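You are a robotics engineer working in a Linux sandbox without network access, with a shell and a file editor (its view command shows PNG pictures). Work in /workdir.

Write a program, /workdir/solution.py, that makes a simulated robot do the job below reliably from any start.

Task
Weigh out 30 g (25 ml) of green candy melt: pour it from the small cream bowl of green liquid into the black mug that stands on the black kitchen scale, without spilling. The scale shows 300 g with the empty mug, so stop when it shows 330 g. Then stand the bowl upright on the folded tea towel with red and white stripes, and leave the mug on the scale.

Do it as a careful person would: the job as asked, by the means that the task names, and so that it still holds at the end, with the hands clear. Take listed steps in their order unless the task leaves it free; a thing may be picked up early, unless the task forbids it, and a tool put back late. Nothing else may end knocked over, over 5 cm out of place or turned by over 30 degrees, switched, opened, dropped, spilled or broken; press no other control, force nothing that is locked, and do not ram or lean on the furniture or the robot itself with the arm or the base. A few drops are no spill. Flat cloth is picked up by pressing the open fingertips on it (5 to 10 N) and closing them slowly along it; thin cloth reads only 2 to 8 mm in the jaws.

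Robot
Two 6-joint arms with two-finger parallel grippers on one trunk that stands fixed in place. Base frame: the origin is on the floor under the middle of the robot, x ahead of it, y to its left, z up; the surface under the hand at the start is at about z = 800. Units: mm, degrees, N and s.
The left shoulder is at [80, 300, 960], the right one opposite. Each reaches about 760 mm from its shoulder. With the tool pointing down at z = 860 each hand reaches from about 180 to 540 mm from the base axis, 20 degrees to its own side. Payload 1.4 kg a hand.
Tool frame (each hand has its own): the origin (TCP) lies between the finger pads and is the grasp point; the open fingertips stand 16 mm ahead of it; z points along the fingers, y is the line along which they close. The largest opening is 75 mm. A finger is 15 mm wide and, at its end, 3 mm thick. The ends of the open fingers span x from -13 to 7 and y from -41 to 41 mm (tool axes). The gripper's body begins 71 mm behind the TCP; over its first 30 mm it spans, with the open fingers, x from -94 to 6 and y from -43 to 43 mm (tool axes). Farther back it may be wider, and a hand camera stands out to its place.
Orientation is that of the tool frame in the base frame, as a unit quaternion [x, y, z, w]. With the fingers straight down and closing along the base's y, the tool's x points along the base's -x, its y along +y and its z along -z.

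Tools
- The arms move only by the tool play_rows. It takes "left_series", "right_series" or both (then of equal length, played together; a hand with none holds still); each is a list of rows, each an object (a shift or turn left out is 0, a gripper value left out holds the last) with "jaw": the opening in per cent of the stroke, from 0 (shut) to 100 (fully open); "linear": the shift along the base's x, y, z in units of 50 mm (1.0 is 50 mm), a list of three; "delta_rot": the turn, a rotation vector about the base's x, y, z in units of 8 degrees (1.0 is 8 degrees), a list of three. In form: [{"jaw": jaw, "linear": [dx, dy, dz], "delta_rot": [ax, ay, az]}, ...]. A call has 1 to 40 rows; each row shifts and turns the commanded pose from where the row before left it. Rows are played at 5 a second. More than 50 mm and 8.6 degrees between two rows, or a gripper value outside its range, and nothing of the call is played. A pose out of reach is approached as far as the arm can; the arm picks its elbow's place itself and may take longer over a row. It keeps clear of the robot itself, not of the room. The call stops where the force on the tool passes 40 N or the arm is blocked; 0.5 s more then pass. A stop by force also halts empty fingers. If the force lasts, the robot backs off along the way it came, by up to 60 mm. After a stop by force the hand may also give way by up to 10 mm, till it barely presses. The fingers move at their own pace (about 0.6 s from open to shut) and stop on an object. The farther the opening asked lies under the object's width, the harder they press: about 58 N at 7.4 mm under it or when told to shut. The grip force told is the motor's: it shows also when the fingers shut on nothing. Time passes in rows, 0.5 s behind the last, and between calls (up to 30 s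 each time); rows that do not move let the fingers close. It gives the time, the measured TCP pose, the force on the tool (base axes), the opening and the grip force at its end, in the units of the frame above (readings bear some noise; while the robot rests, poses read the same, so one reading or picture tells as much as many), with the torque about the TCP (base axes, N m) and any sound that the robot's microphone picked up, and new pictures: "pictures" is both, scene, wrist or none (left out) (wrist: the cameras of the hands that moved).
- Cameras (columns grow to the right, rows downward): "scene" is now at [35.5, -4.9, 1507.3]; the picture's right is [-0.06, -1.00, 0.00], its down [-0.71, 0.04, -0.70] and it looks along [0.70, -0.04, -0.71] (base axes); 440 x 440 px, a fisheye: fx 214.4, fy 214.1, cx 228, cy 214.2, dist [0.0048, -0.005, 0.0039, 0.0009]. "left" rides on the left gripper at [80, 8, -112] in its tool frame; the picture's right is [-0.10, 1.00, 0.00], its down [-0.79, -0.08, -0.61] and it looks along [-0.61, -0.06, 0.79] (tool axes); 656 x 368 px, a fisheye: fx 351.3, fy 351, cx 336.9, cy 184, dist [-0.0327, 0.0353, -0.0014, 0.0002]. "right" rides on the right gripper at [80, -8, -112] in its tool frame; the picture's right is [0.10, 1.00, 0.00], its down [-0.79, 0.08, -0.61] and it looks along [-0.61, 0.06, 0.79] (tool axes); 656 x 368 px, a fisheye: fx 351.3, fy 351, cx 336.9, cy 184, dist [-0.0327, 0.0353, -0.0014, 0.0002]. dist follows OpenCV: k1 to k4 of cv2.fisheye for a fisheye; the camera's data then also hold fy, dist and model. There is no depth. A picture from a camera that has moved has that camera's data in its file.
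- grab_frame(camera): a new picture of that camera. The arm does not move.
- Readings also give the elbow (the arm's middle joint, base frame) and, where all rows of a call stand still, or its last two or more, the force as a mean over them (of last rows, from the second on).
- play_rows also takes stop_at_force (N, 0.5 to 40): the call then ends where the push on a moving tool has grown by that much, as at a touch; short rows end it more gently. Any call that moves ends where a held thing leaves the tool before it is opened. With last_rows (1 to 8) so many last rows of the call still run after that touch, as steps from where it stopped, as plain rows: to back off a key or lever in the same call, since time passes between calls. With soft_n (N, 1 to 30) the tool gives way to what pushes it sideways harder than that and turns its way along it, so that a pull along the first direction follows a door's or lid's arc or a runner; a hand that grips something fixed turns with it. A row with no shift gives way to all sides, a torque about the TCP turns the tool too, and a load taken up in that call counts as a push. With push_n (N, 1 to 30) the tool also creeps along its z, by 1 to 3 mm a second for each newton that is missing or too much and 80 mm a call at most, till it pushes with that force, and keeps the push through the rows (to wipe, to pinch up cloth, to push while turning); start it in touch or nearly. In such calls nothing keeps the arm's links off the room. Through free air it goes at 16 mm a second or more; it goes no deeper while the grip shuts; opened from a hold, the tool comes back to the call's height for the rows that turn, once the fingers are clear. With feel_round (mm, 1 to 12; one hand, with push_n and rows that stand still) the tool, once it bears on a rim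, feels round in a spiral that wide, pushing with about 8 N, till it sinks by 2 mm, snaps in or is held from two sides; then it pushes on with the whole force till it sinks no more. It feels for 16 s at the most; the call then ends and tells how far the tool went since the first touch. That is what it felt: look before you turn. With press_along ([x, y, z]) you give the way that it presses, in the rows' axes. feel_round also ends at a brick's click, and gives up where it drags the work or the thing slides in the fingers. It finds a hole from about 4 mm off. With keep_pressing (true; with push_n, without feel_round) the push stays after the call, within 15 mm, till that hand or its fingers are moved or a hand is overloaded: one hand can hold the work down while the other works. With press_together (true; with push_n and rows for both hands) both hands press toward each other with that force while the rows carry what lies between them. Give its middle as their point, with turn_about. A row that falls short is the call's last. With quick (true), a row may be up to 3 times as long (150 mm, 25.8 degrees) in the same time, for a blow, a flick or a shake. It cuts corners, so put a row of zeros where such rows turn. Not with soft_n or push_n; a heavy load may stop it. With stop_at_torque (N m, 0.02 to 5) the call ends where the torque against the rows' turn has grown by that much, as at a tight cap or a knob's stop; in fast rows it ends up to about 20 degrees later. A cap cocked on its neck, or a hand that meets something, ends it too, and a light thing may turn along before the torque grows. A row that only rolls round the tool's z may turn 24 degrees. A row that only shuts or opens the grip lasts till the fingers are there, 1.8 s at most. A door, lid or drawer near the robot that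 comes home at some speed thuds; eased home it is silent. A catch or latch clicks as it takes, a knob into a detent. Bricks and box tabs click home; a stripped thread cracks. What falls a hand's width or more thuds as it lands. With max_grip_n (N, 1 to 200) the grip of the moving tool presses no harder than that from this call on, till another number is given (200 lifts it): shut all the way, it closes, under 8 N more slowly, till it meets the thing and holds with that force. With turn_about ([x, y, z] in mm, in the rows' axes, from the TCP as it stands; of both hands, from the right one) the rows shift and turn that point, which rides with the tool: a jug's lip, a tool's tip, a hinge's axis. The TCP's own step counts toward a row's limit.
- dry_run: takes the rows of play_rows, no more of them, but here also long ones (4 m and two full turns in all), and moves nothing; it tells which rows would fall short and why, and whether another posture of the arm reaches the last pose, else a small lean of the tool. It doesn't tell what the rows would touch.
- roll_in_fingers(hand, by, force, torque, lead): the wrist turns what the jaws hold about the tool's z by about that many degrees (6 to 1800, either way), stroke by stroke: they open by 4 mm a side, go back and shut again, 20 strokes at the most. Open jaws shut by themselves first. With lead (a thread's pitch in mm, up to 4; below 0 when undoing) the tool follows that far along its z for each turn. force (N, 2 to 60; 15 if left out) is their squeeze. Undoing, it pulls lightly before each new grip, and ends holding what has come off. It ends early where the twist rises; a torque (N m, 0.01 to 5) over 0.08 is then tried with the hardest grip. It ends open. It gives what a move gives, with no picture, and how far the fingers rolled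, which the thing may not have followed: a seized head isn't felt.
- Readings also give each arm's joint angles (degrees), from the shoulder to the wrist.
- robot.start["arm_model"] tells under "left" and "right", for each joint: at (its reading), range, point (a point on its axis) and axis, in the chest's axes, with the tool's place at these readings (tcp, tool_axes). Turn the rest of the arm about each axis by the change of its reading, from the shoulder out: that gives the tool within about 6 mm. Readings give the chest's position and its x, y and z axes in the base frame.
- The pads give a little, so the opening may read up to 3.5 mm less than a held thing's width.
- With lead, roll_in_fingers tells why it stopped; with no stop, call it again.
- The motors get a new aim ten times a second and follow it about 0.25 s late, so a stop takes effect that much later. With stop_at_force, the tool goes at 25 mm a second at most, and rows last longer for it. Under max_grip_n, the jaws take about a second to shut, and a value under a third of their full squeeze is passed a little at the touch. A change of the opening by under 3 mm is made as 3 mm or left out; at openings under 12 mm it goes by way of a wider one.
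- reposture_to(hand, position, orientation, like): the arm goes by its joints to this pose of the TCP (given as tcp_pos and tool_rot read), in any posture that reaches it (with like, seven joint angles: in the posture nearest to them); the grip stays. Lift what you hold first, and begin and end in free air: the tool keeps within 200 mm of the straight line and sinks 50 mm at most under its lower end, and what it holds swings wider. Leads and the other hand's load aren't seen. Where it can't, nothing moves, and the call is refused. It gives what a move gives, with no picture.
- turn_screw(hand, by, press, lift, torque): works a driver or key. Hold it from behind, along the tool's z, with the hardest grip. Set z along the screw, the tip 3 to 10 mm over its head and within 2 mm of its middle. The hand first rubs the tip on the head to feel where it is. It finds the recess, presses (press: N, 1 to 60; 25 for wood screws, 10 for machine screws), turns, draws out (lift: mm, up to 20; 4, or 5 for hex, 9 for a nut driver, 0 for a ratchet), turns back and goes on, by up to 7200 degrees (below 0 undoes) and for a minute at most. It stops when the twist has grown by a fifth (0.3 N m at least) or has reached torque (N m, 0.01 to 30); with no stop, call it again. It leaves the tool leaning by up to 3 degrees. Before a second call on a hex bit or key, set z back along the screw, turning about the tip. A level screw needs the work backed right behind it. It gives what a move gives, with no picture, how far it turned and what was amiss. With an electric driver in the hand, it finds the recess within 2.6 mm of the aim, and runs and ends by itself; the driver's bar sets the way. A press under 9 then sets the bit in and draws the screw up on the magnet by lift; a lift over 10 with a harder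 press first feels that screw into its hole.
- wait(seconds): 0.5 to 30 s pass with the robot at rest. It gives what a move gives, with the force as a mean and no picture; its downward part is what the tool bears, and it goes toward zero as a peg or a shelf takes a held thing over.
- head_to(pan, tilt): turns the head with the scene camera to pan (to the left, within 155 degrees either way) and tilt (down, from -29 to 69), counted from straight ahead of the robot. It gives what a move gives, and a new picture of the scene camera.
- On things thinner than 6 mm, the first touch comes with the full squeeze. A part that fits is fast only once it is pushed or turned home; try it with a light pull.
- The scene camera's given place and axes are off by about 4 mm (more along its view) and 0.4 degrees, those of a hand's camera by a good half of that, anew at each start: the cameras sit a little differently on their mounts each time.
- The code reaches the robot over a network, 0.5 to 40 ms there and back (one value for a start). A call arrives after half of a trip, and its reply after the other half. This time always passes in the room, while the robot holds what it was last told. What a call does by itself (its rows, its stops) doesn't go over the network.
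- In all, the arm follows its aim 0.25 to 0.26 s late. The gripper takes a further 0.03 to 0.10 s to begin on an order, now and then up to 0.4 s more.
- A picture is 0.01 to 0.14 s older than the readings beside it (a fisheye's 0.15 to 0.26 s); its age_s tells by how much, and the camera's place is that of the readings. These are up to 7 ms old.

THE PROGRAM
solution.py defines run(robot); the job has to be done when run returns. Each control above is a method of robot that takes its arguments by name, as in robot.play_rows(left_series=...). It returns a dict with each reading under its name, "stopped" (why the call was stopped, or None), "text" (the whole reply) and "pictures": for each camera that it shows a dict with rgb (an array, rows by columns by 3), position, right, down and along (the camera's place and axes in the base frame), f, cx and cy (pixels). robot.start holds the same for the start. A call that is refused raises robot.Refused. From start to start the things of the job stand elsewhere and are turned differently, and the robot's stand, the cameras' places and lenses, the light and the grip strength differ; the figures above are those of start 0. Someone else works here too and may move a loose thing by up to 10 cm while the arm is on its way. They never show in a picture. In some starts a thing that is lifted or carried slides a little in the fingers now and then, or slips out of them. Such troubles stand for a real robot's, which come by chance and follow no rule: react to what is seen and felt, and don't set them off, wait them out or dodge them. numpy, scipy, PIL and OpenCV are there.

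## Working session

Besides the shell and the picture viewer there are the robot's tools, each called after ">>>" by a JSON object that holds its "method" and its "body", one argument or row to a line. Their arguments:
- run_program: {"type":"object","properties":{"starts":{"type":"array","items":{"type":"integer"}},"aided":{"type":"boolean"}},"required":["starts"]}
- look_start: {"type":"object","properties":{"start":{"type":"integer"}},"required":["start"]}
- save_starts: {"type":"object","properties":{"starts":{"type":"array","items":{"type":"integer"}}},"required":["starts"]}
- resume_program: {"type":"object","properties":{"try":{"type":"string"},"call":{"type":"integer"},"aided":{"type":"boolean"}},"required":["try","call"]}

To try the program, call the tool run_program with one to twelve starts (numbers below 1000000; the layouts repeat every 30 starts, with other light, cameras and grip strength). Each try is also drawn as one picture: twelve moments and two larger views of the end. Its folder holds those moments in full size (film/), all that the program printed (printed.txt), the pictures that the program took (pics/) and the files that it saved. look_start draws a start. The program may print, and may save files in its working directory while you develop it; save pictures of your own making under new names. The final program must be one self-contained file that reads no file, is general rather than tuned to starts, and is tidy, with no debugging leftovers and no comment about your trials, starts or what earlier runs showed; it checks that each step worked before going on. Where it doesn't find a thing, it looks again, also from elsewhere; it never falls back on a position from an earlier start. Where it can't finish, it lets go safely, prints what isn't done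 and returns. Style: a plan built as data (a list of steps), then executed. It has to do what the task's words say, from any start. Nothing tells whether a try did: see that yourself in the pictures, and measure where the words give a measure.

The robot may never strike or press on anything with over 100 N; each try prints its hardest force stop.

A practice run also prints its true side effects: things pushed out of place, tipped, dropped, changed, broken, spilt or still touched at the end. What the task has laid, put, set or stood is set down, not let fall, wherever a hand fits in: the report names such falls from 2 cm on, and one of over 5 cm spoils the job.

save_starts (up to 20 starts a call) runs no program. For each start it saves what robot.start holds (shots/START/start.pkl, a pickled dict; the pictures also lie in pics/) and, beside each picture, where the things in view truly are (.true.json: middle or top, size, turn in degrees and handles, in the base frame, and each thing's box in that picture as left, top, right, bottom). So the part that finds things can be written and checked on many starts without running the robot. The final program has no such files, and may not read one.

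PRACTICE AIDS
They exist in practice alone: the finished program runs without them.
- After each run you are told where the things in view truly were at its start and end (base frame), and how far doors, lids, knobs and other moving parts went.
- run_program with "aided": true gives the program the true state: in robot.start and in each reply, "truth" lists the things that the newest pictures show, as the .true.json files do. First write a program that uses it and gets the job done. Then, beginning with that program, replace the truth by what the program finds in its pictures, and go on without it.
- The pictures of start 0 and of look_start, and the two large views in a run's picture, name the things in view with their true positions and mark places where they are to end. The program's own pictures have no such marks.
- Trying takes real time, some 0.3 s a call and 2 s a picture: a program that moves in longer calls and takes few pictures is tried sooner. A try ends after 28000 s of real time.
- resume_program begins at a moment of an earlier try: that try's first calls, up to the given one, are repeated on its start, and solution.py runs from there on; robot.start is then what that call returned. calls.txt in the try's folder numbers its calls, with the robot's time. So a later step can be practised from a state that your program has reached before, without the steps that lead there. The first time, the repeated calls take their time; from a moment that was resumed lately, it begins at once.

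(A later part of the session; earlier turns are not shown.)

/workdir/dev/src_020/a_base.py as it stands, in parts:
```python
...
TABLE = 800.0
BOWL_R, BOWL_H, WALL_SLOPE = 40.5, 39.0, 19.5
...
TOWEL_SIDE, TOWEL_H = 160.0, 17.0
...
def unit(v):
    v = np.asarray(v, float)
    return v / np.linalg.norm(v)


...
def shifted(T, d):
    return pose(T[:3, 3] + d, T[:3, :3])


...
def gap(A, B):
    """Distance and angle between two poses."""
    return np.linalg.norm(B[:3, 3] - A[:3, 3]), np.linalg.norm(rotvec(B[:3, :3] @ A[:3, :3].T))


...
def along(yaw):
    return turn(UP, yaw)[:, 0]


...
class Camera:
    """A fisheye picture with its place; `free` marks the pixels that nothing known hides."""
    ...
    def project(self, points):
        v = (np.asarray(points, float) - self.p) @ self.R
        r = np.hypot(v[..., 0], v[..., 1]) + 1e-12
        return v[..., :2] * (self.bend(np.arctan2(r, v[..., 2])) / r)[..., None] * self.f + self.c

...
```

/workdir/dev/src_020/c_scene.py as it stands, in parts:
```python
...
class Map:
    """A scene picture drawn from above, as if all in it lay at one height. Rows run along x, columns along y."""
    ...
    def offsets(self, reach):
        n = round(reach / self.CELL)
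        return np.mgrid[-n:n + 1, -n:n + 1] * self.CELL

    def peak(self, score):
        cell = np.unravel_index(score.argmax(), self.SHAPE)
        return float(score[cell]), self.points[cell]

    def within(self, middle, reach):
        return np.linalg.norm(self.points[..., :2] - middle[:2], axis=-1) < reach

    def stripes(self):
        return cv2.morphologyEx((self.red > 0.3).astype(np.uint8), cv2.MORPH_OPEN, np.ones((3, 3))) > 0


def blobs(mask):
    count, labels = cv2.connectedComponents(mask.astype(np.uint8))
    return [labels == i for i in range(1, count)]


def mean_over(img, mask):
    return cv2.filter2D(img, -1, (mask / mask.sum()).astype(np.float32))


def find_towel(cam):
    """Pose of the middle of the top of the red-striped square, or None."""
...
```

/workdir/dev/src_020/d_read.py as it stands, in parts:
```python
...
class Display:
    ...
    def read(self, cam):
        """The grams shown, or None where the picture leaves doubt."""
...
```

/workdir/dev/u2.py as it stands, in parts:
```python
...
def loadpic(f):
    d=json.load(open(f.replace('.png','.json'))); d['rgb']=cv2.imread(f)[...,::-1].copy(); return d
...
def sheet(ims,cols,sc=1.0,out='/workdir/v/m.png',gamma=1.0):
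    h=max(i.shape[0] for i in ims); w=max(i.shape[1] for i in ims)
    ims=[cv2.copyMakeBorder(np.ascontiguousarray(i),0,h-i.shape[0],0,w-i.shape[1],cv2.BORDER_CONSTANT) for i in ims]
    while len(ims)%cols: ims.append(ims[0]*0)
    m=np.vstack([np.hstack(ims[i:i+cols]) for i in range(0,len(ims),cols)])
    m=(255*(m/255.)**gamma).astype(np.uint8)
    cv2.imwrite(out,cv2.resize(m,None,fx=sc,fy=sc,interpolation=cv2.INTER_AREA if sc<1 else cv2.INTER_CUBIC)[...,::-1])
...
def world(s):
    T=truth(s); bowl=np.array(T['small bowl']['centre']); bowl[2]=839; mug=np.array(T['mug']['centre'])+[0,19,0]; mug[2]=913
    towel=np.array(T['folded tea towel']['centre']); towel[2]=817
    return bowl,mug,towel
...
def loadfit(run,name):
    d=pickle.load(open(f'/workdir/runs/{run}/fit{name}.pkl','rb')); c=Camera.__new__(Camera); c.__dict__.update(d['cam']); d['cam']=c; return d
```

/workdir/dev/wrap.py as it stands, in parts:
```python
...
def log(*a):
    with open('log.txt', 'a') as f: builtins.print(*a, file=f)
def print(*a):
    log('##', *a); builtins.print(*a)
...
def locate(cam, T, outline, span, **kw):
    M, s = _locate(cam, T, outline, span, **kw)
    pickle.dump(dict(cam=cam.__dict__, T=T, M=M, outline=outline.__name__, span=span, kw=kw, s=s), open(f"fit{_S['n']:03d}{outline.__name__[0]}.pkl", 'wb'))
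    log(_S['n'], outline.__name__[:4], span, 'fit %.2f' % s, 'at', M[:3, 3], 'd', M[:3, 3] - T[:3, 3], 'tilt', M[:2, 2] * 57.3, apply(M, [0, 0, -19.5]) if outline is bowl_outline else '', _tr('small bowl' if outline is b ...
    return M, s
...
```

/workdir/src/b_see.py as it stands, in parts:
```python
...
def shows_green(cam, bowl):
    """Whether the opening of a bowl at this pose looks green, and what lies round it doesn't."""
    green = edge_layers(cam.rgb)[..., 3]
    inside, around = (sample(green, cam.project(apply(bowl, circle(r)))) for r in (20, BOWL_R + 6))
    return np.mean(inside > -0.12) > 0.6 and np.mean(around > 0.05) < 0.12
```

View /workdir/v/m.png

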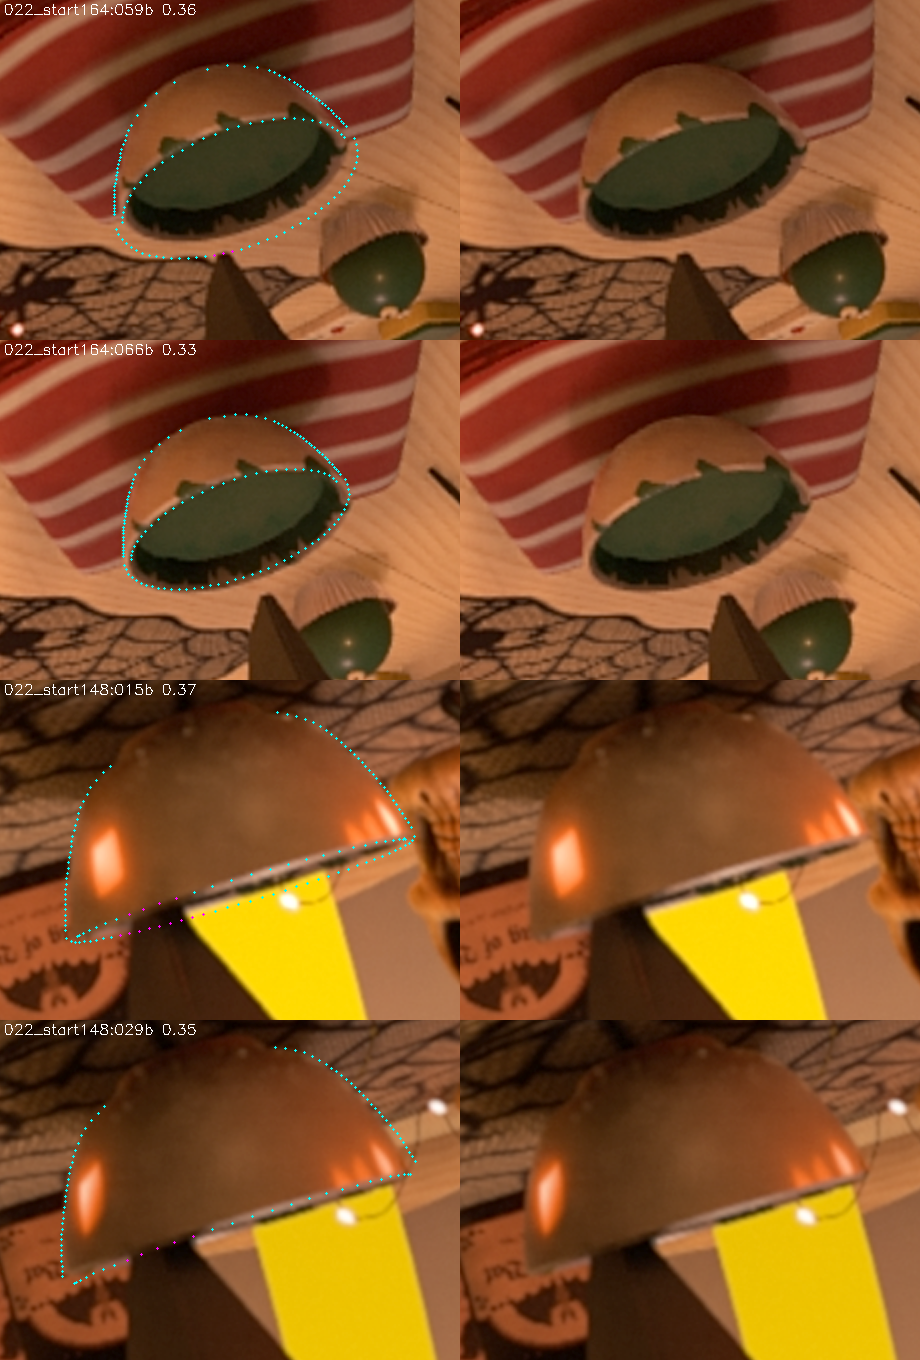

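```bash
cd /workdir; cat dev/t26.py; ls runs/022_start152/pics | grep scene | head -20; cat dev/v5.py
```

```text
exec(open('/workdir/dev/u2.py').read())
def scores(cam, ground):
    top = Map(cam, ground + BOWL_H)
    r = np.hypot(*top.offsets(56))
    yellow = (top.colour[..., 1] > math.log(150)) & (top.colour[..., 2] < top.colour[..., 1] - 0.9)
    green = np.clip(-top.red / 0.35, 0, 1) * ~yellow
    disc = mean_over(green, r < BOWL_R - 6) - mean_over(green, abs(r - BOWL_R - 5) < 4)
    sh = np.sqrt(abs(mean_over(top.light ** 2, r < BOWL_R - 14) - mean_over(top.light, r < BOWL_R - 14) ** 2))
    return top, disc, sh
print('table')
items=[(s,Camera(shot(s)['pictures']['scene']),world(s)[0]) for s in range(30)]
for run in sorted(glob.glob('runs/01[5-9]*')):
    try: r=rep(run[5:],5)
    except: continue
    if 'head_to' not in open(run+'/calls.txt').read().split('\n')[4]: continue
    s=int(run.split('start')[1]); items.append((run[5:],Camera(r['pictures']['scene']),world(s)[0]))
for s,cam,b in items:
    top,disc,sh=scores(cam,TABLE); w=top.within(np.array([450,0]),430); n=top.within(b,40)
    out=[]
    for sc in (disc,disc-sh,disc-np.minimum(sh,0.15)): out.append('%.2f/%.2f'%(top.peak(sc*n)[0],top.peak(sc*w*~n)[0]))
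    print(s,out,top.peak(disc*w*~n)[1][:2])
print('towel')
for run in sorted(glob.glob('runs/017*')):
    for f in sorted(glob.glob(f'{run}/pics/*_scene.png'))[::-1]:
        cam=Camera(loadpic(f))
        if abs(cam.R[1,2])<0.05 and abs(cam.R[2,2]+0.766)<0.03: break
    tw=find_towel(cam); top,disc,sh=scores(cam,tw[2,3]); print(run,'%.2f'%top.peak(disc*top.within(tw[:3,3],80))[0])
000_scene.json
000_scene.png
007_scene.json
007_scene.png
203_scene.json
203_scene.png
211_scene.json
211_scene.png
229_scene.json
229_scene.png
230_scene.json
230_scene.png
231_scene.json
231_scene.png
232_scene.json
232_scene.png
233_scene.json
233_scene.png
234_scene.json
234_scene.png
exec(open('/workdir/dev/u2.py').read())
ims=[]
for run in sys.argv[1:]:
    f=sorted(glob.glob(f'runs/{run}/pics/*_scene.png'))[-1]
    for f in sorted(glob.glob(f'runs/{run}/pics/*_scene.png'))[::-1]:
        cam=Camera(loadpic(f))
        if abs(cam.R[1,2])<0.05 and abs(cam.R[2,2]+0.766)<0.03: break
    tw=find_towel(cam); c=cam.project(tw[:3,3]).astype(int)
    im=cv2.resize(cam.rgb[c[1]-45:c[1]+35,c[0]-40:c[0]+40],None,fx=3,fy=3,interpolation=cv2.INTER_CUBIC)
    top=Map(cam,tw[2,3]+BOWL_H); r=np.hypot(*top.offsets(56))
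    green=np.clip(-top.red/0.35,0,1)*(top.colour[...,1]<math.log(190))
    disc=mean_over(green,r<BOWL_R-6)-mean_over(green,abs(r-BOWL_R-5)<4)
    sh=np.sqrt(abs(mean_over(top.light**2,r<BOWL_R-14)-mean_over(top.light,r<BOWL_R-14)**2))
    sc,p=top.peak(disc*top.within(tw[:3,3],80)); s2,p2=top.peak((disc-sh)*top.within(tw[:3,3],80))
    cv2.putText(im,'%s %.2f %.2f'%(run[4:],sc,s2),(3,14),0,0.5,(255,255,255),1); ims.append(im); print(run,f[-13:],p,p2,'%.2f %.2f'%(sc,s2))
sheet(ims,6)
```

```bash
cd /workdir; python3 dev/v5.py $(ls runs | grep -E '^02[02]' | grep -v -E '020_start(135|148)')
```

```text
020_start126 322_scene.png [326. -30. 856.] [324. -30. 856.] 0.91 0.85
020_start129 230_scene.png [312. -28. 856.] [310. -26. 856.] 0.91 0.82
020_start131 229_scene.png [308.  40. 856.] [306.  40. 856.] 0.61 0.30
020_start136 255_scene.png [382.  98. 856.] [382.  98. 856.] 0.86 0.72
020_start138 266_scene.png [414.  96. 856.] [414.  96. 856.] 0.82 0.67
020_start141 272_scene.png [340. 184. 856.] [340. 184. 856.] 0.87 0.72
020_start144 284_scene.png [346. 124. 856.] [346. 124. 856.] 0.73 0.35Traceback (most recent call last):
  File "/workdir/dev/v5.py", line 8, in <module>
    tw=find_towel(cam); c=cam.project(tw[:3,3]).astype(int)
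                                      ~~^^^^^^
TypeError: 'NoneType' object is not subscriptable
```

View /workdir/v/m.png

```text
The path /workdir/v/m.png does not exist. Please provide a valid path.
```

```bash
cd /workdir; cat > dev/v6.py <<'EOF'
exec(open('/workdir/dev/u2.py').read())
ims=[]
def score(cam,ground,middle,reach):
    top = Map(cam, ground + BOWL_H)
    r = np.hypot(*top.offsets(56))
    yellow = top.colour[..., 1] > np.maximum(math.log(150), top.colour[..., 2] + 0.9)
    green = np.clip(-top.red / 0.35, 0, 1) * ~yellow
    disc = mean_over(green, r < BOWL_R - 6) - mean_over(green, abs(r - BOWL_R - 5) < 4)
    shading = mean_over(top.light ** 2, r < BOWL_R - 14) - mean_over(top.light, r < BOWL_R - 14) ** 2
    return top.peak((disc - np.minimum(np.sqrt(abs(shading)), 0.15)) * top.within(middle, reach))[0], top.peak(disc * top.within(middle, reach))[0]
for run in sys.argv[1:]:
    for f in sorted(glob.glob(f'runs/{run}/pics/*_scene.png'),key=lambda f:int(f.split('/')[-1].split('_')[0]))[::-1]:
        cam=Camera(loadpic(f))
        if abs(cam.R[1,2])<0.05 and abs(cam.R[2,2]+0.766)<0.03: break
    tw=find_towel(cam); t=world(int(run.split('start')[1]))[2]; c=cam.project(t).astype(int)
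    im=cv2.resize(cam.rgb[c[1]-45:c[1]+35,c[0]-40:c[0]+40],None,fx=2.6,fy=2.6,interpolation=cv2.INTER_CUBIC)
    s=score(cam,817,t,80); s0=score(Camera(loadpic(f'runs/{run}/pics/000_scene.png')),817,t,80)
    cv2.putText(im,'%s %.2f %.2f %s'%(run[9:],*s,tw is not None),(3,14),0,0.5,(255,255,255),1); ims.append(im); print(run,'%.2f %.2f  empty %.2f %.2f'%(*s,*s0),tw is not None)
sheet(ims,6)
EOF
python3 dev/v6.py $(ls runs | grep -E '^02[02]' | grep -v -E '020_start(135|148)') 017_start10
```

```text
020_start126 0.85 0.91  empty -0.00 0.01 True
020_start129 0.82 0.91  empty -0.00 0.01 True
020_start131 0.51 0.66  empty -0.00 0.02 True
020_start136 0.72 0.86  empty -0.00 0.01 True
020_start138 0.67 0.82  empty -0.00 0.02 True
020_start141 0.72 0.87  empty -0.00 0.01 True
020_start144 0.60 0.75  empty -0.00 0.01 True
020_start145 0.51 0.66  empty -0.00 0.01 False
020_start26 0.65 0.77  empty -0.00 0.02 True
020_start61 0.68 0.83  empty -0.00 0.01 True
022_start135 0.49 0.64  empty -0.00 0.01 True
022_start148 0.75 0.88  empty -0.00 0.02 True
022_start152 0.43 0.58  empty -0.00 0.01 True
022_start163 0.74 0.89  empty -0.00 0.02 True
022_start164 0.64 0.79  empty -0.00 0.01 True
022_start170 0.81 0.86  empty 0.01 0.03 True
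022_start61 0.70 0.85  empty -0.00 0.01 True
017_start10 0.58 0.73  empty -0.00 0.01 True
```

View /workdir/v/m.png

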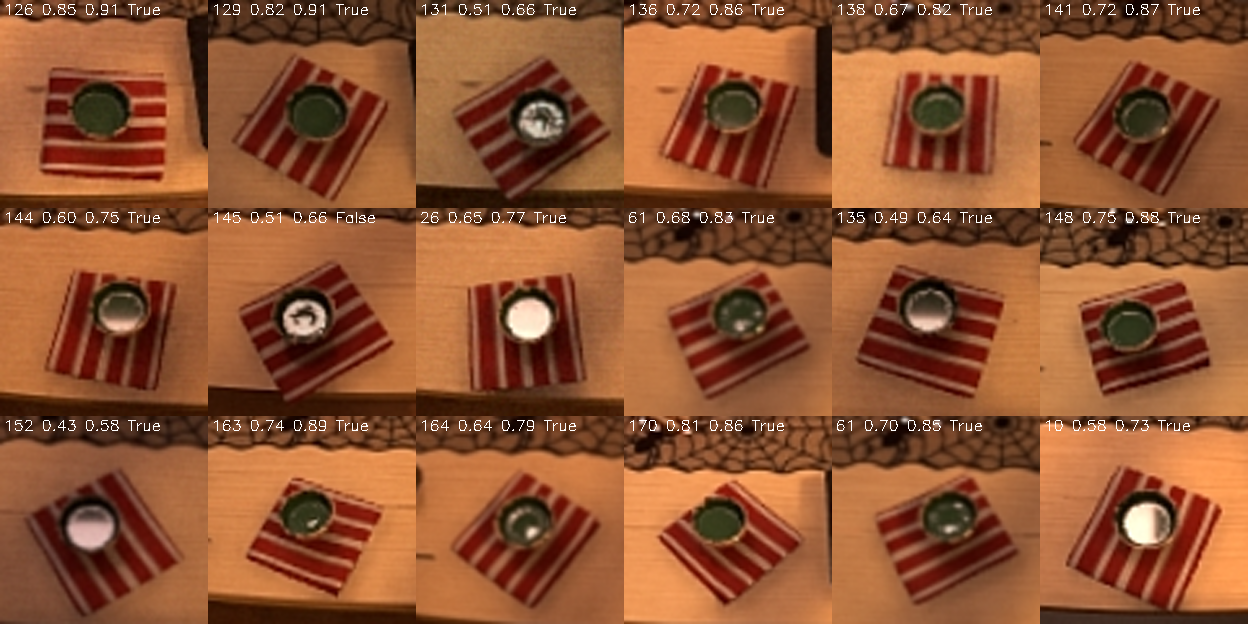

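```bash
cd /workdir; cat > dev/t31.py <<'EOF'
exec(open('/workdir/dev/u2.py').read())
def stats(cam,k):
    top = Map(cam, TABLE + TOWEL_H); stripes = top.stripes()
    whole = cv2.morphologyEx(stripes.astype(np.uint8), cv2.MORPH_CLOSE, np.ones((k, k)))
    out=[]
    for blob in sorted(blobs(whole), key=np.sum, reverse=True)[:2]:
        middle, sides, yaw = cv2.minAreaRect(top.points[blob, :2].astype(np.float32))
        out.append((middle,sorted(sides),stripes[blob].sum() * top.CELL ** 2 / TOWEL_SIDE ** 2))
    return out
for k in (13,19):
    rows=[]
    for run in sorted(glob.glob('runs/02[02]*')+glob.glob('runs/017*')):
        t=world(int(run.split('start')[1]))[2]
        fs=sorted(glob.glob(f'{run}/pics/*_scene.png'),key=lambda f:int(f.split('/')[-1].split('_')[0]))
        for f in fs[1:2]+fs[-1:]:
            o=stats(Camera(loadpic(f)),k)[0]; e=np.linalg.norm(np.array(o[0])-t[:2])
            rows.append([e,*o[1],o[2]])
            if e>14 or not(120<o[1][0] and o[1][1]<184 and .25<o[2]<.8): print(k,f,np.array(rows[-1]))
    rows=np.array(rows); print(k,np.percentile(rows,[0,5,50,95,100],axis=0).T.round(2).tolist())
EOF
python3 dev/t31.py
cat > dev/t32.py <<'EOF'
exec(open('/workdir/dev/u2.py').read())
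from multiprocessing import Pool
def one(f):
    run=f.split('/')[-2]; n=f.split('fit')[-1][:-4]; d=loadfit(run,n); cam=d['cam']; rng=np.random.default_rng(int(n[:-1])); out=[]
    span=45 if d['span']>30 else 20 if d['span']==14 else 12
    def ok(T):
        M,s=locate(cam,T,bowl_outline,span); fa=unit(cam.p-M[:3,3])[2]>0.25
        return s, gap(M,T)[0]<span, (not fa or shows_green(cam,M)), fa, gap(M,d['M'])[0]
    out.append(('true',span,*ok(d['T']),run,n))
    for i in range(3):
        T=shifted(d['T'],along(rng.uniform(0,360))*rng.uniform(span+25,100))
        try: out.append(('false',span,*ok(T),run,n))
        except Exception as e: print('ERR',run,n,repr(e))
    return out
fs=sorted(glob.glob('/workdir/runs/02[02]*/fit*b.pkl'))
with Pool(2) as p: res=sum(p.map(one,fs),[])
for span in (45,20,12):
    t=[r for r in res if r[0]=='true' and r[1]==span]; f=[r for r in res if r[0]=='false' and r[1]==span]
    print(span,'true',len(t),[('%.2f'%r[2],int(r[3]),int(r[4]),int(r[5])) for r in sorted(t,key=lambda r:r[2])[:5]],'rejected by other',[(r[7],r[8]) for r in t if not(r[3] and r[4])])
    g=sorted([r for r in f if r[3] and r[4]],key=lambda r:-r[2])
    print(span,'false',len(f),len(g),[('%.2f'%r[2],int(r[5]),round(r[6])) for r in g[:14]])
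EOF
time python3 dev/t32.py
```

```text
13 runs/017_start31/pics/192_scene.png [558.3 102.6 248.8   0.3]
13 runs/020_start131/pics/007_scene.png [ 17.  144.  164.3   0.5]
13 runs/020_start131/pics/229_scene.png [ 19.2 147.2 161.4   0.4]
13 runs/020_start144/pics/007_scene.png [ 15.3 139.  158.2   0.5]
13 runs/020_start144/pics/284_scene.png [ 14.5 138.1 159.3   0.4]
13 runs/020_start148/pics/1278_scene.png [ 16.7 142.  160.9   0.4]
13 runs/022_start135/pics/007_scene.png [ 14.2 141.8 160.2   0.6]
13 [[2.11, 4.17, 9.76, 16.58, 558.27], [102.6, 122.54, 141.72, 146.48, 147.56], [155.76, 156.29, 158.83, 162.3, 248.76], [0.3, 0.32, 0.49, 0.58, 0.61]]
19 runs/017_start3/pics/202_scene.png [563.6 205.5 228.4   0.4]
19 runs/017_start31/pics/192_scene.png [558.2 102.8 249.6   0.3]
19 runs/017_start5/pics/189_scene.png [543.1 189.2 207.7   0.4]
19 runs/017_start50/pics/199_scene.png [490.1 128.5 210.9   0.4]
19 runs/020_start131/pics/007_scene.png [ 17.  144.  164.3   0.5]
19 runs/020_start131/pics/229_scene.png [ 19.2 147.2 161.4   0.4]
19 runs/020_start136/pics/255_scene.png [540.4 179.9 205.    0.3]
19 runs/020_start144/pics/007_scene.png [ 15.3 139.  158.2   0.5]
19 runs/020_start144/pics/284_scene.png [ 14.5 138.1 159.3   0.4]
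19 runs/020_start145/pics/270_scene.png [597.7 211.8 229.6   0.4]
19 runs/020_start148/pics/1278_scene.png [539.3 183.  211.4   0.5]
19 runs/020_start26/pics/330_scene.png [609.1  93.9 245.9   0.2]
19 runs/020_start61/pics/381_scene.png [874.4  82.  178.    0.4]
19 runs/022_start135/pics/007_scene.png [ 14.2 141.8 160.2   0.6]
19 [[2.11, 4.17, 10.31, 563.32, 874.41], [82.0, 122.17, 141.88, 182.87, 211.78], [155.76, 156.29, 159.3, 227.57, 249.61], [0.23, 0.32, 0.49, 0.58, 0.61]]
45 true 33 [('0.33', 1, 1, 1), ('0.36', 1, 1, 1), ('0.38', 1, 1, 1), ('0.42', 1, 1, 1), ('0.42', 1, 1, 1)] rejected by other []
45 false 99 2 [('0.23', 0, 107), ('0.18', 1, 107)]
20 true 23 [('0.47', 1, 1, 1), ('0.48', 1, 1, 0), ('0.48', 1, 1, 1), ('0.49', 1, 1, 0), ('0.49', 1, 1, 0)] rejected by other []
20 false 69 18 [('0.28', 0, 98), ('0.26', 0, 56), ('0.23', 0, 68), ('0.23', 0, 52), ('0.22', 0, 88), ('0.22', 0, 108), ('0.20', 0, 54), ('0.20', 0, 81), ('0.20', 0, 102), ('0.18', 0, 47), ('0.17', 0, 61), ('0.16', 0, 73), ('0.16', 0, 56), ('0.16', 0, 54)]
12 true 59 [('0.35', 1, 1, 0), ('0.37', 1, 1, 0), ('0.40', 1, 1, 0), ('0.40', 1, 1, 0), ('0.41', 1, 1, 0)] rejected by other [('020_start26', '030b')]
12 false 177 108 [('0.57', 0, 66), ('0.54', 0, 82), ('0.40', 0, 48), ('0.39', 0, 66), ('0.39', 0, 34), ('0.36', 0, 85), ('0.36', 0, 62), ('0.35', 0, 42), ('0.34', 0, 84), ('0.34', 0, 87), ('0.33', 0, 57), ('0.33', 0, 56), ('0.33', 0, 52), ('0.32', 0, 79)]
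real	0m40.017s
user	1m14.032s
sys	0m2.220s
```

```bash
cd /workdir; wc -l src/*; cat src/a_base.py src/b_see.py
```

```text
  184 src/a_base.py
  202 src/b_see.py
  110 src/c_scene.py
  106 src/d_read.py
  128 src/e_arm.py
  235 src/f_plan.py
  447 src/g_job.py
 1412 total
"""Weighs green candy melt into the mug on the scale and stands the bowl on the tea towel.

One hand pinches the bowl's rim and pours; the camera of the other reads the scale.
Lengths are in mm and angles in degrees; a pose is a 4 x 4 matrix.
"""
import collections
import copy
import functools
import itertools
import math

import cv2
import numpy as np
from scipy.spatial.transform import Rotation as Rot

EMPTY_GRAMS, WANTED_GRAMS = 300, 330

TABLE = 800.0
BOWL_R, BOWL_H, WALL_SLOPE = 40.5, 39.0, 19.5
BOWL_PROFILE = np.array([[40.5, -1.5], [39.3, -6], [37.85, -11], [35.8, -16],
                         [33.4, -21.5], [30.2, -27], [27.3, -30.5], [22, -34]])
MUG_R, MUG_H = 39.0, 95.0
SCALE_SIZE, SCALE_H = (220, 170), 18.0
DISPLAY_SIZE, DISPLAY_X = (24, 62), -86.0
TOWEL_SIDE, TOWEL_H = 160.0, 17.0
CANDLE_R = 38.0

UP = np.array([0.0, 0.0, 1.0])


class Setback(Exception):
    """A step did not work out."""


# ---------------------------------------------------------------- geometry

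def unit(v):
    v = np.asarray(v, float)
    return v / np.linalg.norm(v)


def turn(axis, degrees):
    x, y, z = unit(axis)
    k = np.array([[0, -z, y], [z, 0, -x], [-y, x, 0]])
    a = math.radians(degrees)
    return np.eye(3) + math.sin(a) * k + (1 - math.cos(a)) * k @ k


def rotvec(R):
    return np.degrees(Rot.from_matrix(R).as_rotvec())


def from_rotvec(v):
    return Rot.from_rotvec(np.radians(v)).as_matrix()


def pose(p=(0, 0, 0), R=np.eye(3)):
    T = np.eye(4)
    T[:3, 3], T[:3, :3] = p, R
    return T


def level(p, yaw):
    return pose(p, turn(UP, yaw))


def shifted(T, d):
    return pose(T[:3, 3] + d, T[:3, :3])


def apply(T, points):
    return np.asarray(points, float) @ T[:3, :3].T + T[:3, 3]


def blend(A, B, share):
    v = rotvec(B[:3, :3] @ A[:3, :3].T)
    return pose(A[:3, 3] + share * (B[:3, 3] - A[:3, 3]), from_rotvec(share * v) @ A[:3, :3])


def gap(A, B):
    """Distance and angle between two poses."""
    return np.linalg.norm(B[:3, 3] - A[:3, 3]), np.linalg.norm(rotvec(B[:3, :3] @ A[:3, :3].T))


def heading(a, b):
    return math.degrees(math.atan2(b[1] - a[1], b[0] - a[0]))


def along(yaw):
    return turn(UP, yaw)[:, 0]


def circle(r, z=0.0, n=72):
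    a = (np.arange(n) + 0.5) * 2 * np.pi / n
    return np.stack([r * np.cos(a), r * np.sin(a), np.full(n, z)], 1)


def pointing_down(yaw, pitch):
    """Tool axes with the fingers pitched forward from straight down."""
    return turn(UP, yaw) @ turn([0, 1, 0], -pitch) @ np.diag([-1.0, 1.0, -1.0])


class Kinematics:
    """One arm's six moving joints, from the robot's arm model."""
    MOVING = [0, 1, 3, 4, 5, 6]

    def __init__(self, start, hand):
        model = start["arm_model"][hand]
        chest = pose(start["chest position"], np.array(start["chest axes"], float).T)
        self.at = np.array(model["at"])[self.MOVING]
        self.low, self.high = np.array(model["range"])[self.MOVING].T
        self.points = apply(chest, np.array(model["point"])[self.MOVING])
        self.axes = np.array([unit(chest[:3, :3] @ model["axis"][i]) for i in self.MOVING])
        self.tool = chest @ pose(model["tcp"], np.array(model["tool_axes"]).T)
        self.tool[:3, :3] = Rot.from_matrix(self.tool[:3, :3]).as_matrix()
        self.shoulder = self.points[0]
        self.side = 1 if hand == "left" else -1

    def chain(self, q):
        """The tool's pose, and a point on and the way of each joint's axis."""
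        T, points, axes = np.eye(4), [], []
        for point, axis, angle in zip(self.points, self.axes, q - self.at):
            points.append(apply(T, point))
            axes.append(T[:3, :3] @ axis)
            R = turn(axis, angle)
            T = T @ pose(point - R @ point, R)
        return T @ self.tool, np.array(points), np.array(axes)

    def forward(self, q):
        return self.chain(q)[0]

    def inverse(self, goal, q, rounds=40):
        """Joint angles near q for a tool pose, and by how much they miss it."""
        for _ in range(rounds):
            T, points, axes = self.chain(q)
            error = np.r_[goal[:3, 3] - T[:3, 3], 200 * np.radians(rotvec(goal[:3, :3] @ T[:3, :3].T))]
            if np.linalg.norm(error) < 0.05:
                break
            J = np.vstack([np.cross(axes, T[:3, 3] - points).T, 200 * axes.T])
            step = np.degrees(J.T @ np.linalg.solve(J @ J.T + 25 * np.eye(6), error))
            q = np.clip(q + step * 20 / max(np.abs(step).max(), 20), self.low, self.high)
        return q, float(np.linalg.norm(error))


class Camera:
    """A fisheye picture with its place; `free` marks the pixels that nothing known hides."""

    def __init__(self, picture):
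        self.rgb = picture["rgb"]
        self.p = np.array(picture["position"], float)
        self.R = Rot.from_matrix(np.array([picture[k] for k in ("right", "down", "along")], float).T).as_matrix()
        self.f = np.array([picture["f"], picture.get("fy", picture["f"])], float)
        self.c = np.array([picture["cx"], picture["cy"]], float)
        self.k = np.array(picture.get("dist", np.zeros(4)), float)
        self.free = np.pad(np.ones(np.subtract(self.rgb.shape[:2], 6), np.float32), 3)

    def placed(self, T):
        cam = copy.copy(self)
        cam.p, cam.R, cam.free = T[:3, 3], T[:3, :3], self.free.copy()
        return cam

    def bend(self, angle):
        return angle * np.polyval(np.r_[self.k[::-1], 1], angle * angle)

    def project(self, points):
        v = (np.asarray(points, float) - self.p) @ self.R
        r = np.hypot(v[..., 0], v[..., 1]) + 1e-12
        return v[..., :2] * (self.bend(np.arctan2(r, v[..., 2])) / r)[..., None] * self.f + self.c

    def rays(self, uv):
        m = (np.asarray(uv, float) - self.c) / self.f
        angle = bent = np.hypot(m[..., 0], m[..., 1]) + 1e-12
        for _ in range(8):
            angle = angle - (self.bend(angle) - bent)
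        return np.concatenate([m * (np.sin(angle) / bent)[..., None], np.cos(angle)[..., None]], -1) @ self.R.T

    def on_level(self, uv, z):
        rays = self.rays(uv)
        return self.p + rays * ((z - self.p[2]) / rays[..., 2])[..., None]

    def hide_behind(self, corners):
        hull = cv2.convexHull(self.project(corners).round().astype(np.int32))
        cv2.fillConvexPoly(self.free, hull, 0)
        cv2.polylines(self.free, [hull], True, 0, 7)


# ---------------------------------------------------------------- outlines in a hand's picture

FINGER = np.array([[-44.5, 0, -40.5], [-6.5, 0, 14.4], [6.8, 0, 14],
                   [6.8, 2.5, 13.1], [6.8, 7.2, -13.4], [6.8, 21.1, -46.5]])


def sample(img, uv):
    uv = np.asarray(uv, np.float32)
    flat = uv.reshape(-1, uv.shape[-2], 2)
    out = cv2.remap(img, flat[..., 0], flat[..., 1], cv2.INTER_LINEAR, borderMode=cv2.BORDER_REPLICATE)
    return out.reshape(uv.shape[:-1] + img.shape[2:])


def log_colour(rgb, blur=0.7):
    return np.log(cv2.GaussianBlur(rgb.astype(np.float32), (0, 0), blur) + 12)


def edge_layers(rgb):
    """Log red, green and blue, a greenness that is freed of the room's colour cast, and smoothness."""
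    colour = log_colour(rgb)
    green = colour[..., 1] - colour[..., 0]
    green = green - np.median(green[rgb.max(2) > 40]) - 0.3
    yellow = (rgb[..., 0] > 150) & (rgb[..., 1] > 130)
    green = np.where(yellow, np.minimum(green, -0.1), green)
    rough = cv2.GaussianBlur(np.hypot(*np.gradient(colour.mean(2))), (0, 0), 2)
    return np.dstack([colour, green, np.clip(1.6 - rough / 0.06, 0.1, 1)]).astype(np.float32)


def fingers(width):
    """The corners of both fingers in the tool frame."""
    return [FINGER * [1, s, 1] + [0, s * width / 2, 0] for s in (-1, 1)]


def camera_shift(cam, width):
    """How far a hand's camera, given in the tool frame, sits off its place, from the fingers' outline."""
    points, ways = [], []
    for corners in fingers(width):
        for a, b, n in zip(corners, corners[1:], (12, 3, 1, 8, 9)):
            points += [a + (i + 0.5) / n * (b - a) for i in range(n)]
            ways += [unit(b - a)] * n
    points = np.array(points)
    t = cam.project(points + 0.1 * np.array(ways)) - cam.project(points)
    normals = np.c_[t[:, 1], -t[:, 0]] / np.linalg.norm(t, axis=1)[:, None]
    best = np.zeros(3)
    for step, count, blur, half in ((0.8, 9, 1.3, 2.0), (0.25, 5, 0.7, 1.0)):
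        g = np.arange(-count, count + 1) * step
        grid = best + np.stack(np.meshgrid(g, g, 1.4 * g), -1).reshape(-1, 3)
        img = np.sqrt(cv2.GaussianBlur(cam.rgb.astype(np.float32), (0, 0), blur))
        uv = cam.project(points - grid[:, None])
        edge = np.linalg.norm(sample(img, uv + half * normals) - sample(img, uv - half * normals), axis=-1)
        best = grid[(np.sqrt(edge).mean(1) - 0.0004 * (grid ** 2).sum(1)).argmax()]
    return best


def rim_contour(eye, radius, tube, sign):
    """Points and normals of a round rim's outer (sign 1) or inner (-1) outline, and how near each is to the eye."""
    middle, out = circle(radius, -tube), circle(1.0)
    normals = np.cross(np.cross(UP, out), middle - eye)
    normals *= -sign / np.linalg.norm(normals, axis=1)[:, None]
    return middle + tube * normals, normals, (out @ eye) / np.hypot(*eye[:2])


def belly_contour(eye, flank):
    """Points and normals of the outline of the bowl's outer wall on one flank (1 or -1)."""
    radii, heights = BOWL_PROFILE.T
    z = np.linspace(heights[0] - 1, heights[-1] + 0.5, 30)
    r, slope = np.interp(-z, -heights, radii), np.interp(-z, -heights, np.gradient(radii, heights))
    cosine = (r + slope * (eye[2] - z)) / np.hypot(*eye[:2])
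    z, r, slope, cosine = (v[abs(cosine) < 1] for v in (z, r, slope, cosine))
    a = math.atan2(eye[1], eye[0]) + flank * np.arccos(cosine)
    normals = np.c_[np.cos(a), np.sin(a), -slope] / np.hypot(1, slope)[:, None]
    return np.c_[r * np.cos(a), r * np.sin(a), z], normals


def any_edge(inside, outside, deep):
    return 0.8 * np.linalg.norm((inside - outside)[..., :3], axis=-1)


def wall_edge(inside, outside, deep):
    return np.minimum(any_edge(inside, outside, deep), 0.8) * deep[..., 4] ** 2


def bright_edge(inside, outside, deep):
    return 1.3 * (inside - outside)[..., :3].mean(-1)


def far_rim_edge(inside, outside, deep):
    return bright_edge(inside, outside, deep) * np.clip((0.04 - np.maximum(inside, outside)[..., 3]) / 0.12, 0, 1)


def edge_to_green(inside, outside, deep):
    return 0.8 * (outside - inside)[..., 3] + 0.4 * (inside - outside)[..., 0]


def bowl_outline(eye):
    """The bowl's outline, seen from eye in its frame, as parts of (points, normals, kind of edge)."""
    parts = [(*belly_contour(eye, flank), wall_edge) for flank in (-1, 1)]
    points, normals, near = rim_contour(eye, BOWL_R - 1.3, 1.3, -1)
    if eye[2] < 0.06 * np.linalg.norm(eye):
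        return parts + [(points[near > 0.35], normals[near > 0.35], wall_edge)]
    parts.append((points[near > 0.25], normals[near > 0.25], edge_to_green))
    points, normals, near = rim_contour(eye, BOWL_R - 1.3, 1.3, 1)
    return parts + [(points[near < 0.25], normals[near < 0.25], far_rim_edge)]


def mug_outline(eye):
    points, normals, near = rim_contour(eye, MUG_R - 1.6, 1.0, 1)
    return [(points[near > 0.1], normals[near > 0.1], bright_edge),
            (points[near < 0.1], normals[near < 0.1], any_edge),
            (*rim_contour(eye, MUG_R - 1.6, 1.0, -1)[:2], bright_edge)]


def drawn(cam, T, outline):
    """An outline's parts at pose T as (points, their pixels, normals in the picture, kind of edge)."""
    for points, normals, kind in outline(apply(np.linalg.inv(T), cam.p)):
        if len(points):
            uv = cam.project(apply(T, points))
            n = cam.project(apply(T, points + 0.1 * normals)) - uv
            yield points, uv, n / (np.linalg.norm(n, axis=1)[:, None] + 1e-12), kind


def edge_strength(cam, layers, uv, n, kind, half):
    return kind(*(sample(layers, uv + d * n) for d in (-half, half, -7))) * sample(cam.free, uv)


def search_outline(cam, layers, T, outline, span):
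    """The likeliest places of an outline within span of T."""
    layers = cv2.GaussianBlur(layers, (0, 0), 1.2)
    away, middle = np.linalg.norm(T[:3, 3] - cam.p), cam.project(T[:3, 3])
    pixels = span / away * cam.f[0]
    s = np.linspace(-pixels, pixels, 2 * math.ceil(pixels / 2.5) + 1)
    grid = np.stack(np.meshgrid(s, s), -1).reshape(-1, 2)
    found = []
    for far in away * np.exp(np.linspace(-span, span, 2 * math.ceil(span / away / 0.035) + 1) / away):
        score = sum(np.clip(edge_strength(cam, layers, uv[::2] + grid[:, None], n[::2], kind, 2.0), -0.2, 0.5).sum(1)
                    for _, uv, n, kind in drawn(cam, pose(cam.p + cam.rays(middle) * far, T[:3, :3]), outline))
        found.append((score.max(), pose(cam.p + cam.rays(middle + grid[score.argmax()]) * far, T[:3, :3])))
    return [M for _, M in sorted(found, key=lambda f: -f[0])[:4]]


def fit_outline(cam, layers, T, outline, prior):
    """The pose near T at which a round thing's outline lies best on the edges, and how well its parts do."""
    def moved(x):
        return pose(T[:3, 3] + x[:3], from_rotvec(T[:3, :2] @ x[3:]) @ T[:3, :3])

    def miss(M):
        return ((cam.project(apply(M, points)) - edges) * normals).sum(1)

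    for reach in (7, 5, 3, 2.5):
        s, parts = np.arange(-reach, reach + 0.01, 0.25), []
        for points, uv, n, kind in drawn(cam, T, outline):
            e = edge_strength(cam, layers, uv[:, None] + s[:, None] * n[:, None], n[:, None], kind, 1.0)
            k = (e * np.exp(-0.5 * (s / reach) ** 2)).argmax(1)
            seen = sample(cam.free, uv) > 0.9
            parts.append((points, uv + s[k, None] * n, n, np.clip(e[np.arange(len(k)), k] / 0.4, 0, 1) * seen, seen))
        points, edges, normals, weight, seen = map(np.concatenate, zip(*parts))
        for _ in range(4):
            trust = weight / np.hypot(1, 4 * miss(T) / reach)
            here, *near = (np.r_[trust * miss(M), prior(M)] for M in [T, *map(moved, 0.01 * np.eye(5))])
            T = moved(np.linalg.lstsq((near - here).T / 0.01, -here, rcond=None)[0])
    good = np.minimum(2 * weight, 1) * np.exp(-0.5 * miss(T) ** 2)
    cuts = np.cumsum([len(part[0]) for part in parts])[:-1]
    shares = [g.sum() / max(v.sum(), 0.7 * len(v)) for g, v in zip(np.split(good, cuts), np.split(seen, cuts))]
    return T, float(np.prod(shares) ** (1 / len(shares)))


def best_fit(cam, guesses, outline, span, prior):
    layers = edge_layers(cam.rgb)
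    seeds = guesses + [M for T in guesses for M in search_outline(cam, layers, T, outline, span)]
    fits = [fit_outline(cam, layers, M, outline, prior) for M in seeds]
    return max(fits, key=lambda f: f[1] - 0.005 * (prior(f[0]) ** 2).sum())


def locate(cam, T, outline, span, tilt=2.0):
    """Pose and fit (0 to 1) of a round thing expected within span of T and tilted from it by about tilt."""
    def prior(M):
        return np.r_[np.degrees(M[:3, 2] - T[:3, 2]) / tilt, 2 * (M[:3, 3] - T[:3, 3]) / span]

    return best_fit(cam, [T], outline, span, prior)


def locate_held(cam, T, tool):
    """Pose and fit of the bowl, which may have slid from T along the flat of the fingers."""
    def prior(M):
        tipped, moved = (M[:3, 2:] - T[:3, 2:]).T @ tool[:3, :3]
        return np.r_[np.degrees(tipped) / [6, 2, 6], moved / [6, 2, 6]]

    tips, normal, guesses = apply(tool, [0, 0, 8]), tool[:3, 1], []
    down_wall = unit(np.cross(normal, np.cross(normal, T[:3, 2])))
    for angle, slide in [(0, 0), (-6, 0), (6, 0), (12, 0), (0, 12), (12, 12), (0, 22), (12, 22)]:
        R = turn(normal, angle)
        guesses.append(pose(tips - R @ tips + slide * down_wall, R) @ T)
    return best_fit(cam, guesses, bowl_outline, 10, prior)


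def shows_green(cam, bowl):
    """Whether the opening of a bowl at this pose looks green, and what lies round it doesn't."""
    green = edge_layers(cam.rgb)[..., 3]
    inside, around = (sample(green, cam.project(apply(bowl, circle(r)))) for r in (20, BOWL_R + 6))
    return np.mean(inside > -0.12) > 0.6 and np.mean(around > 0.05) < 0.12
```

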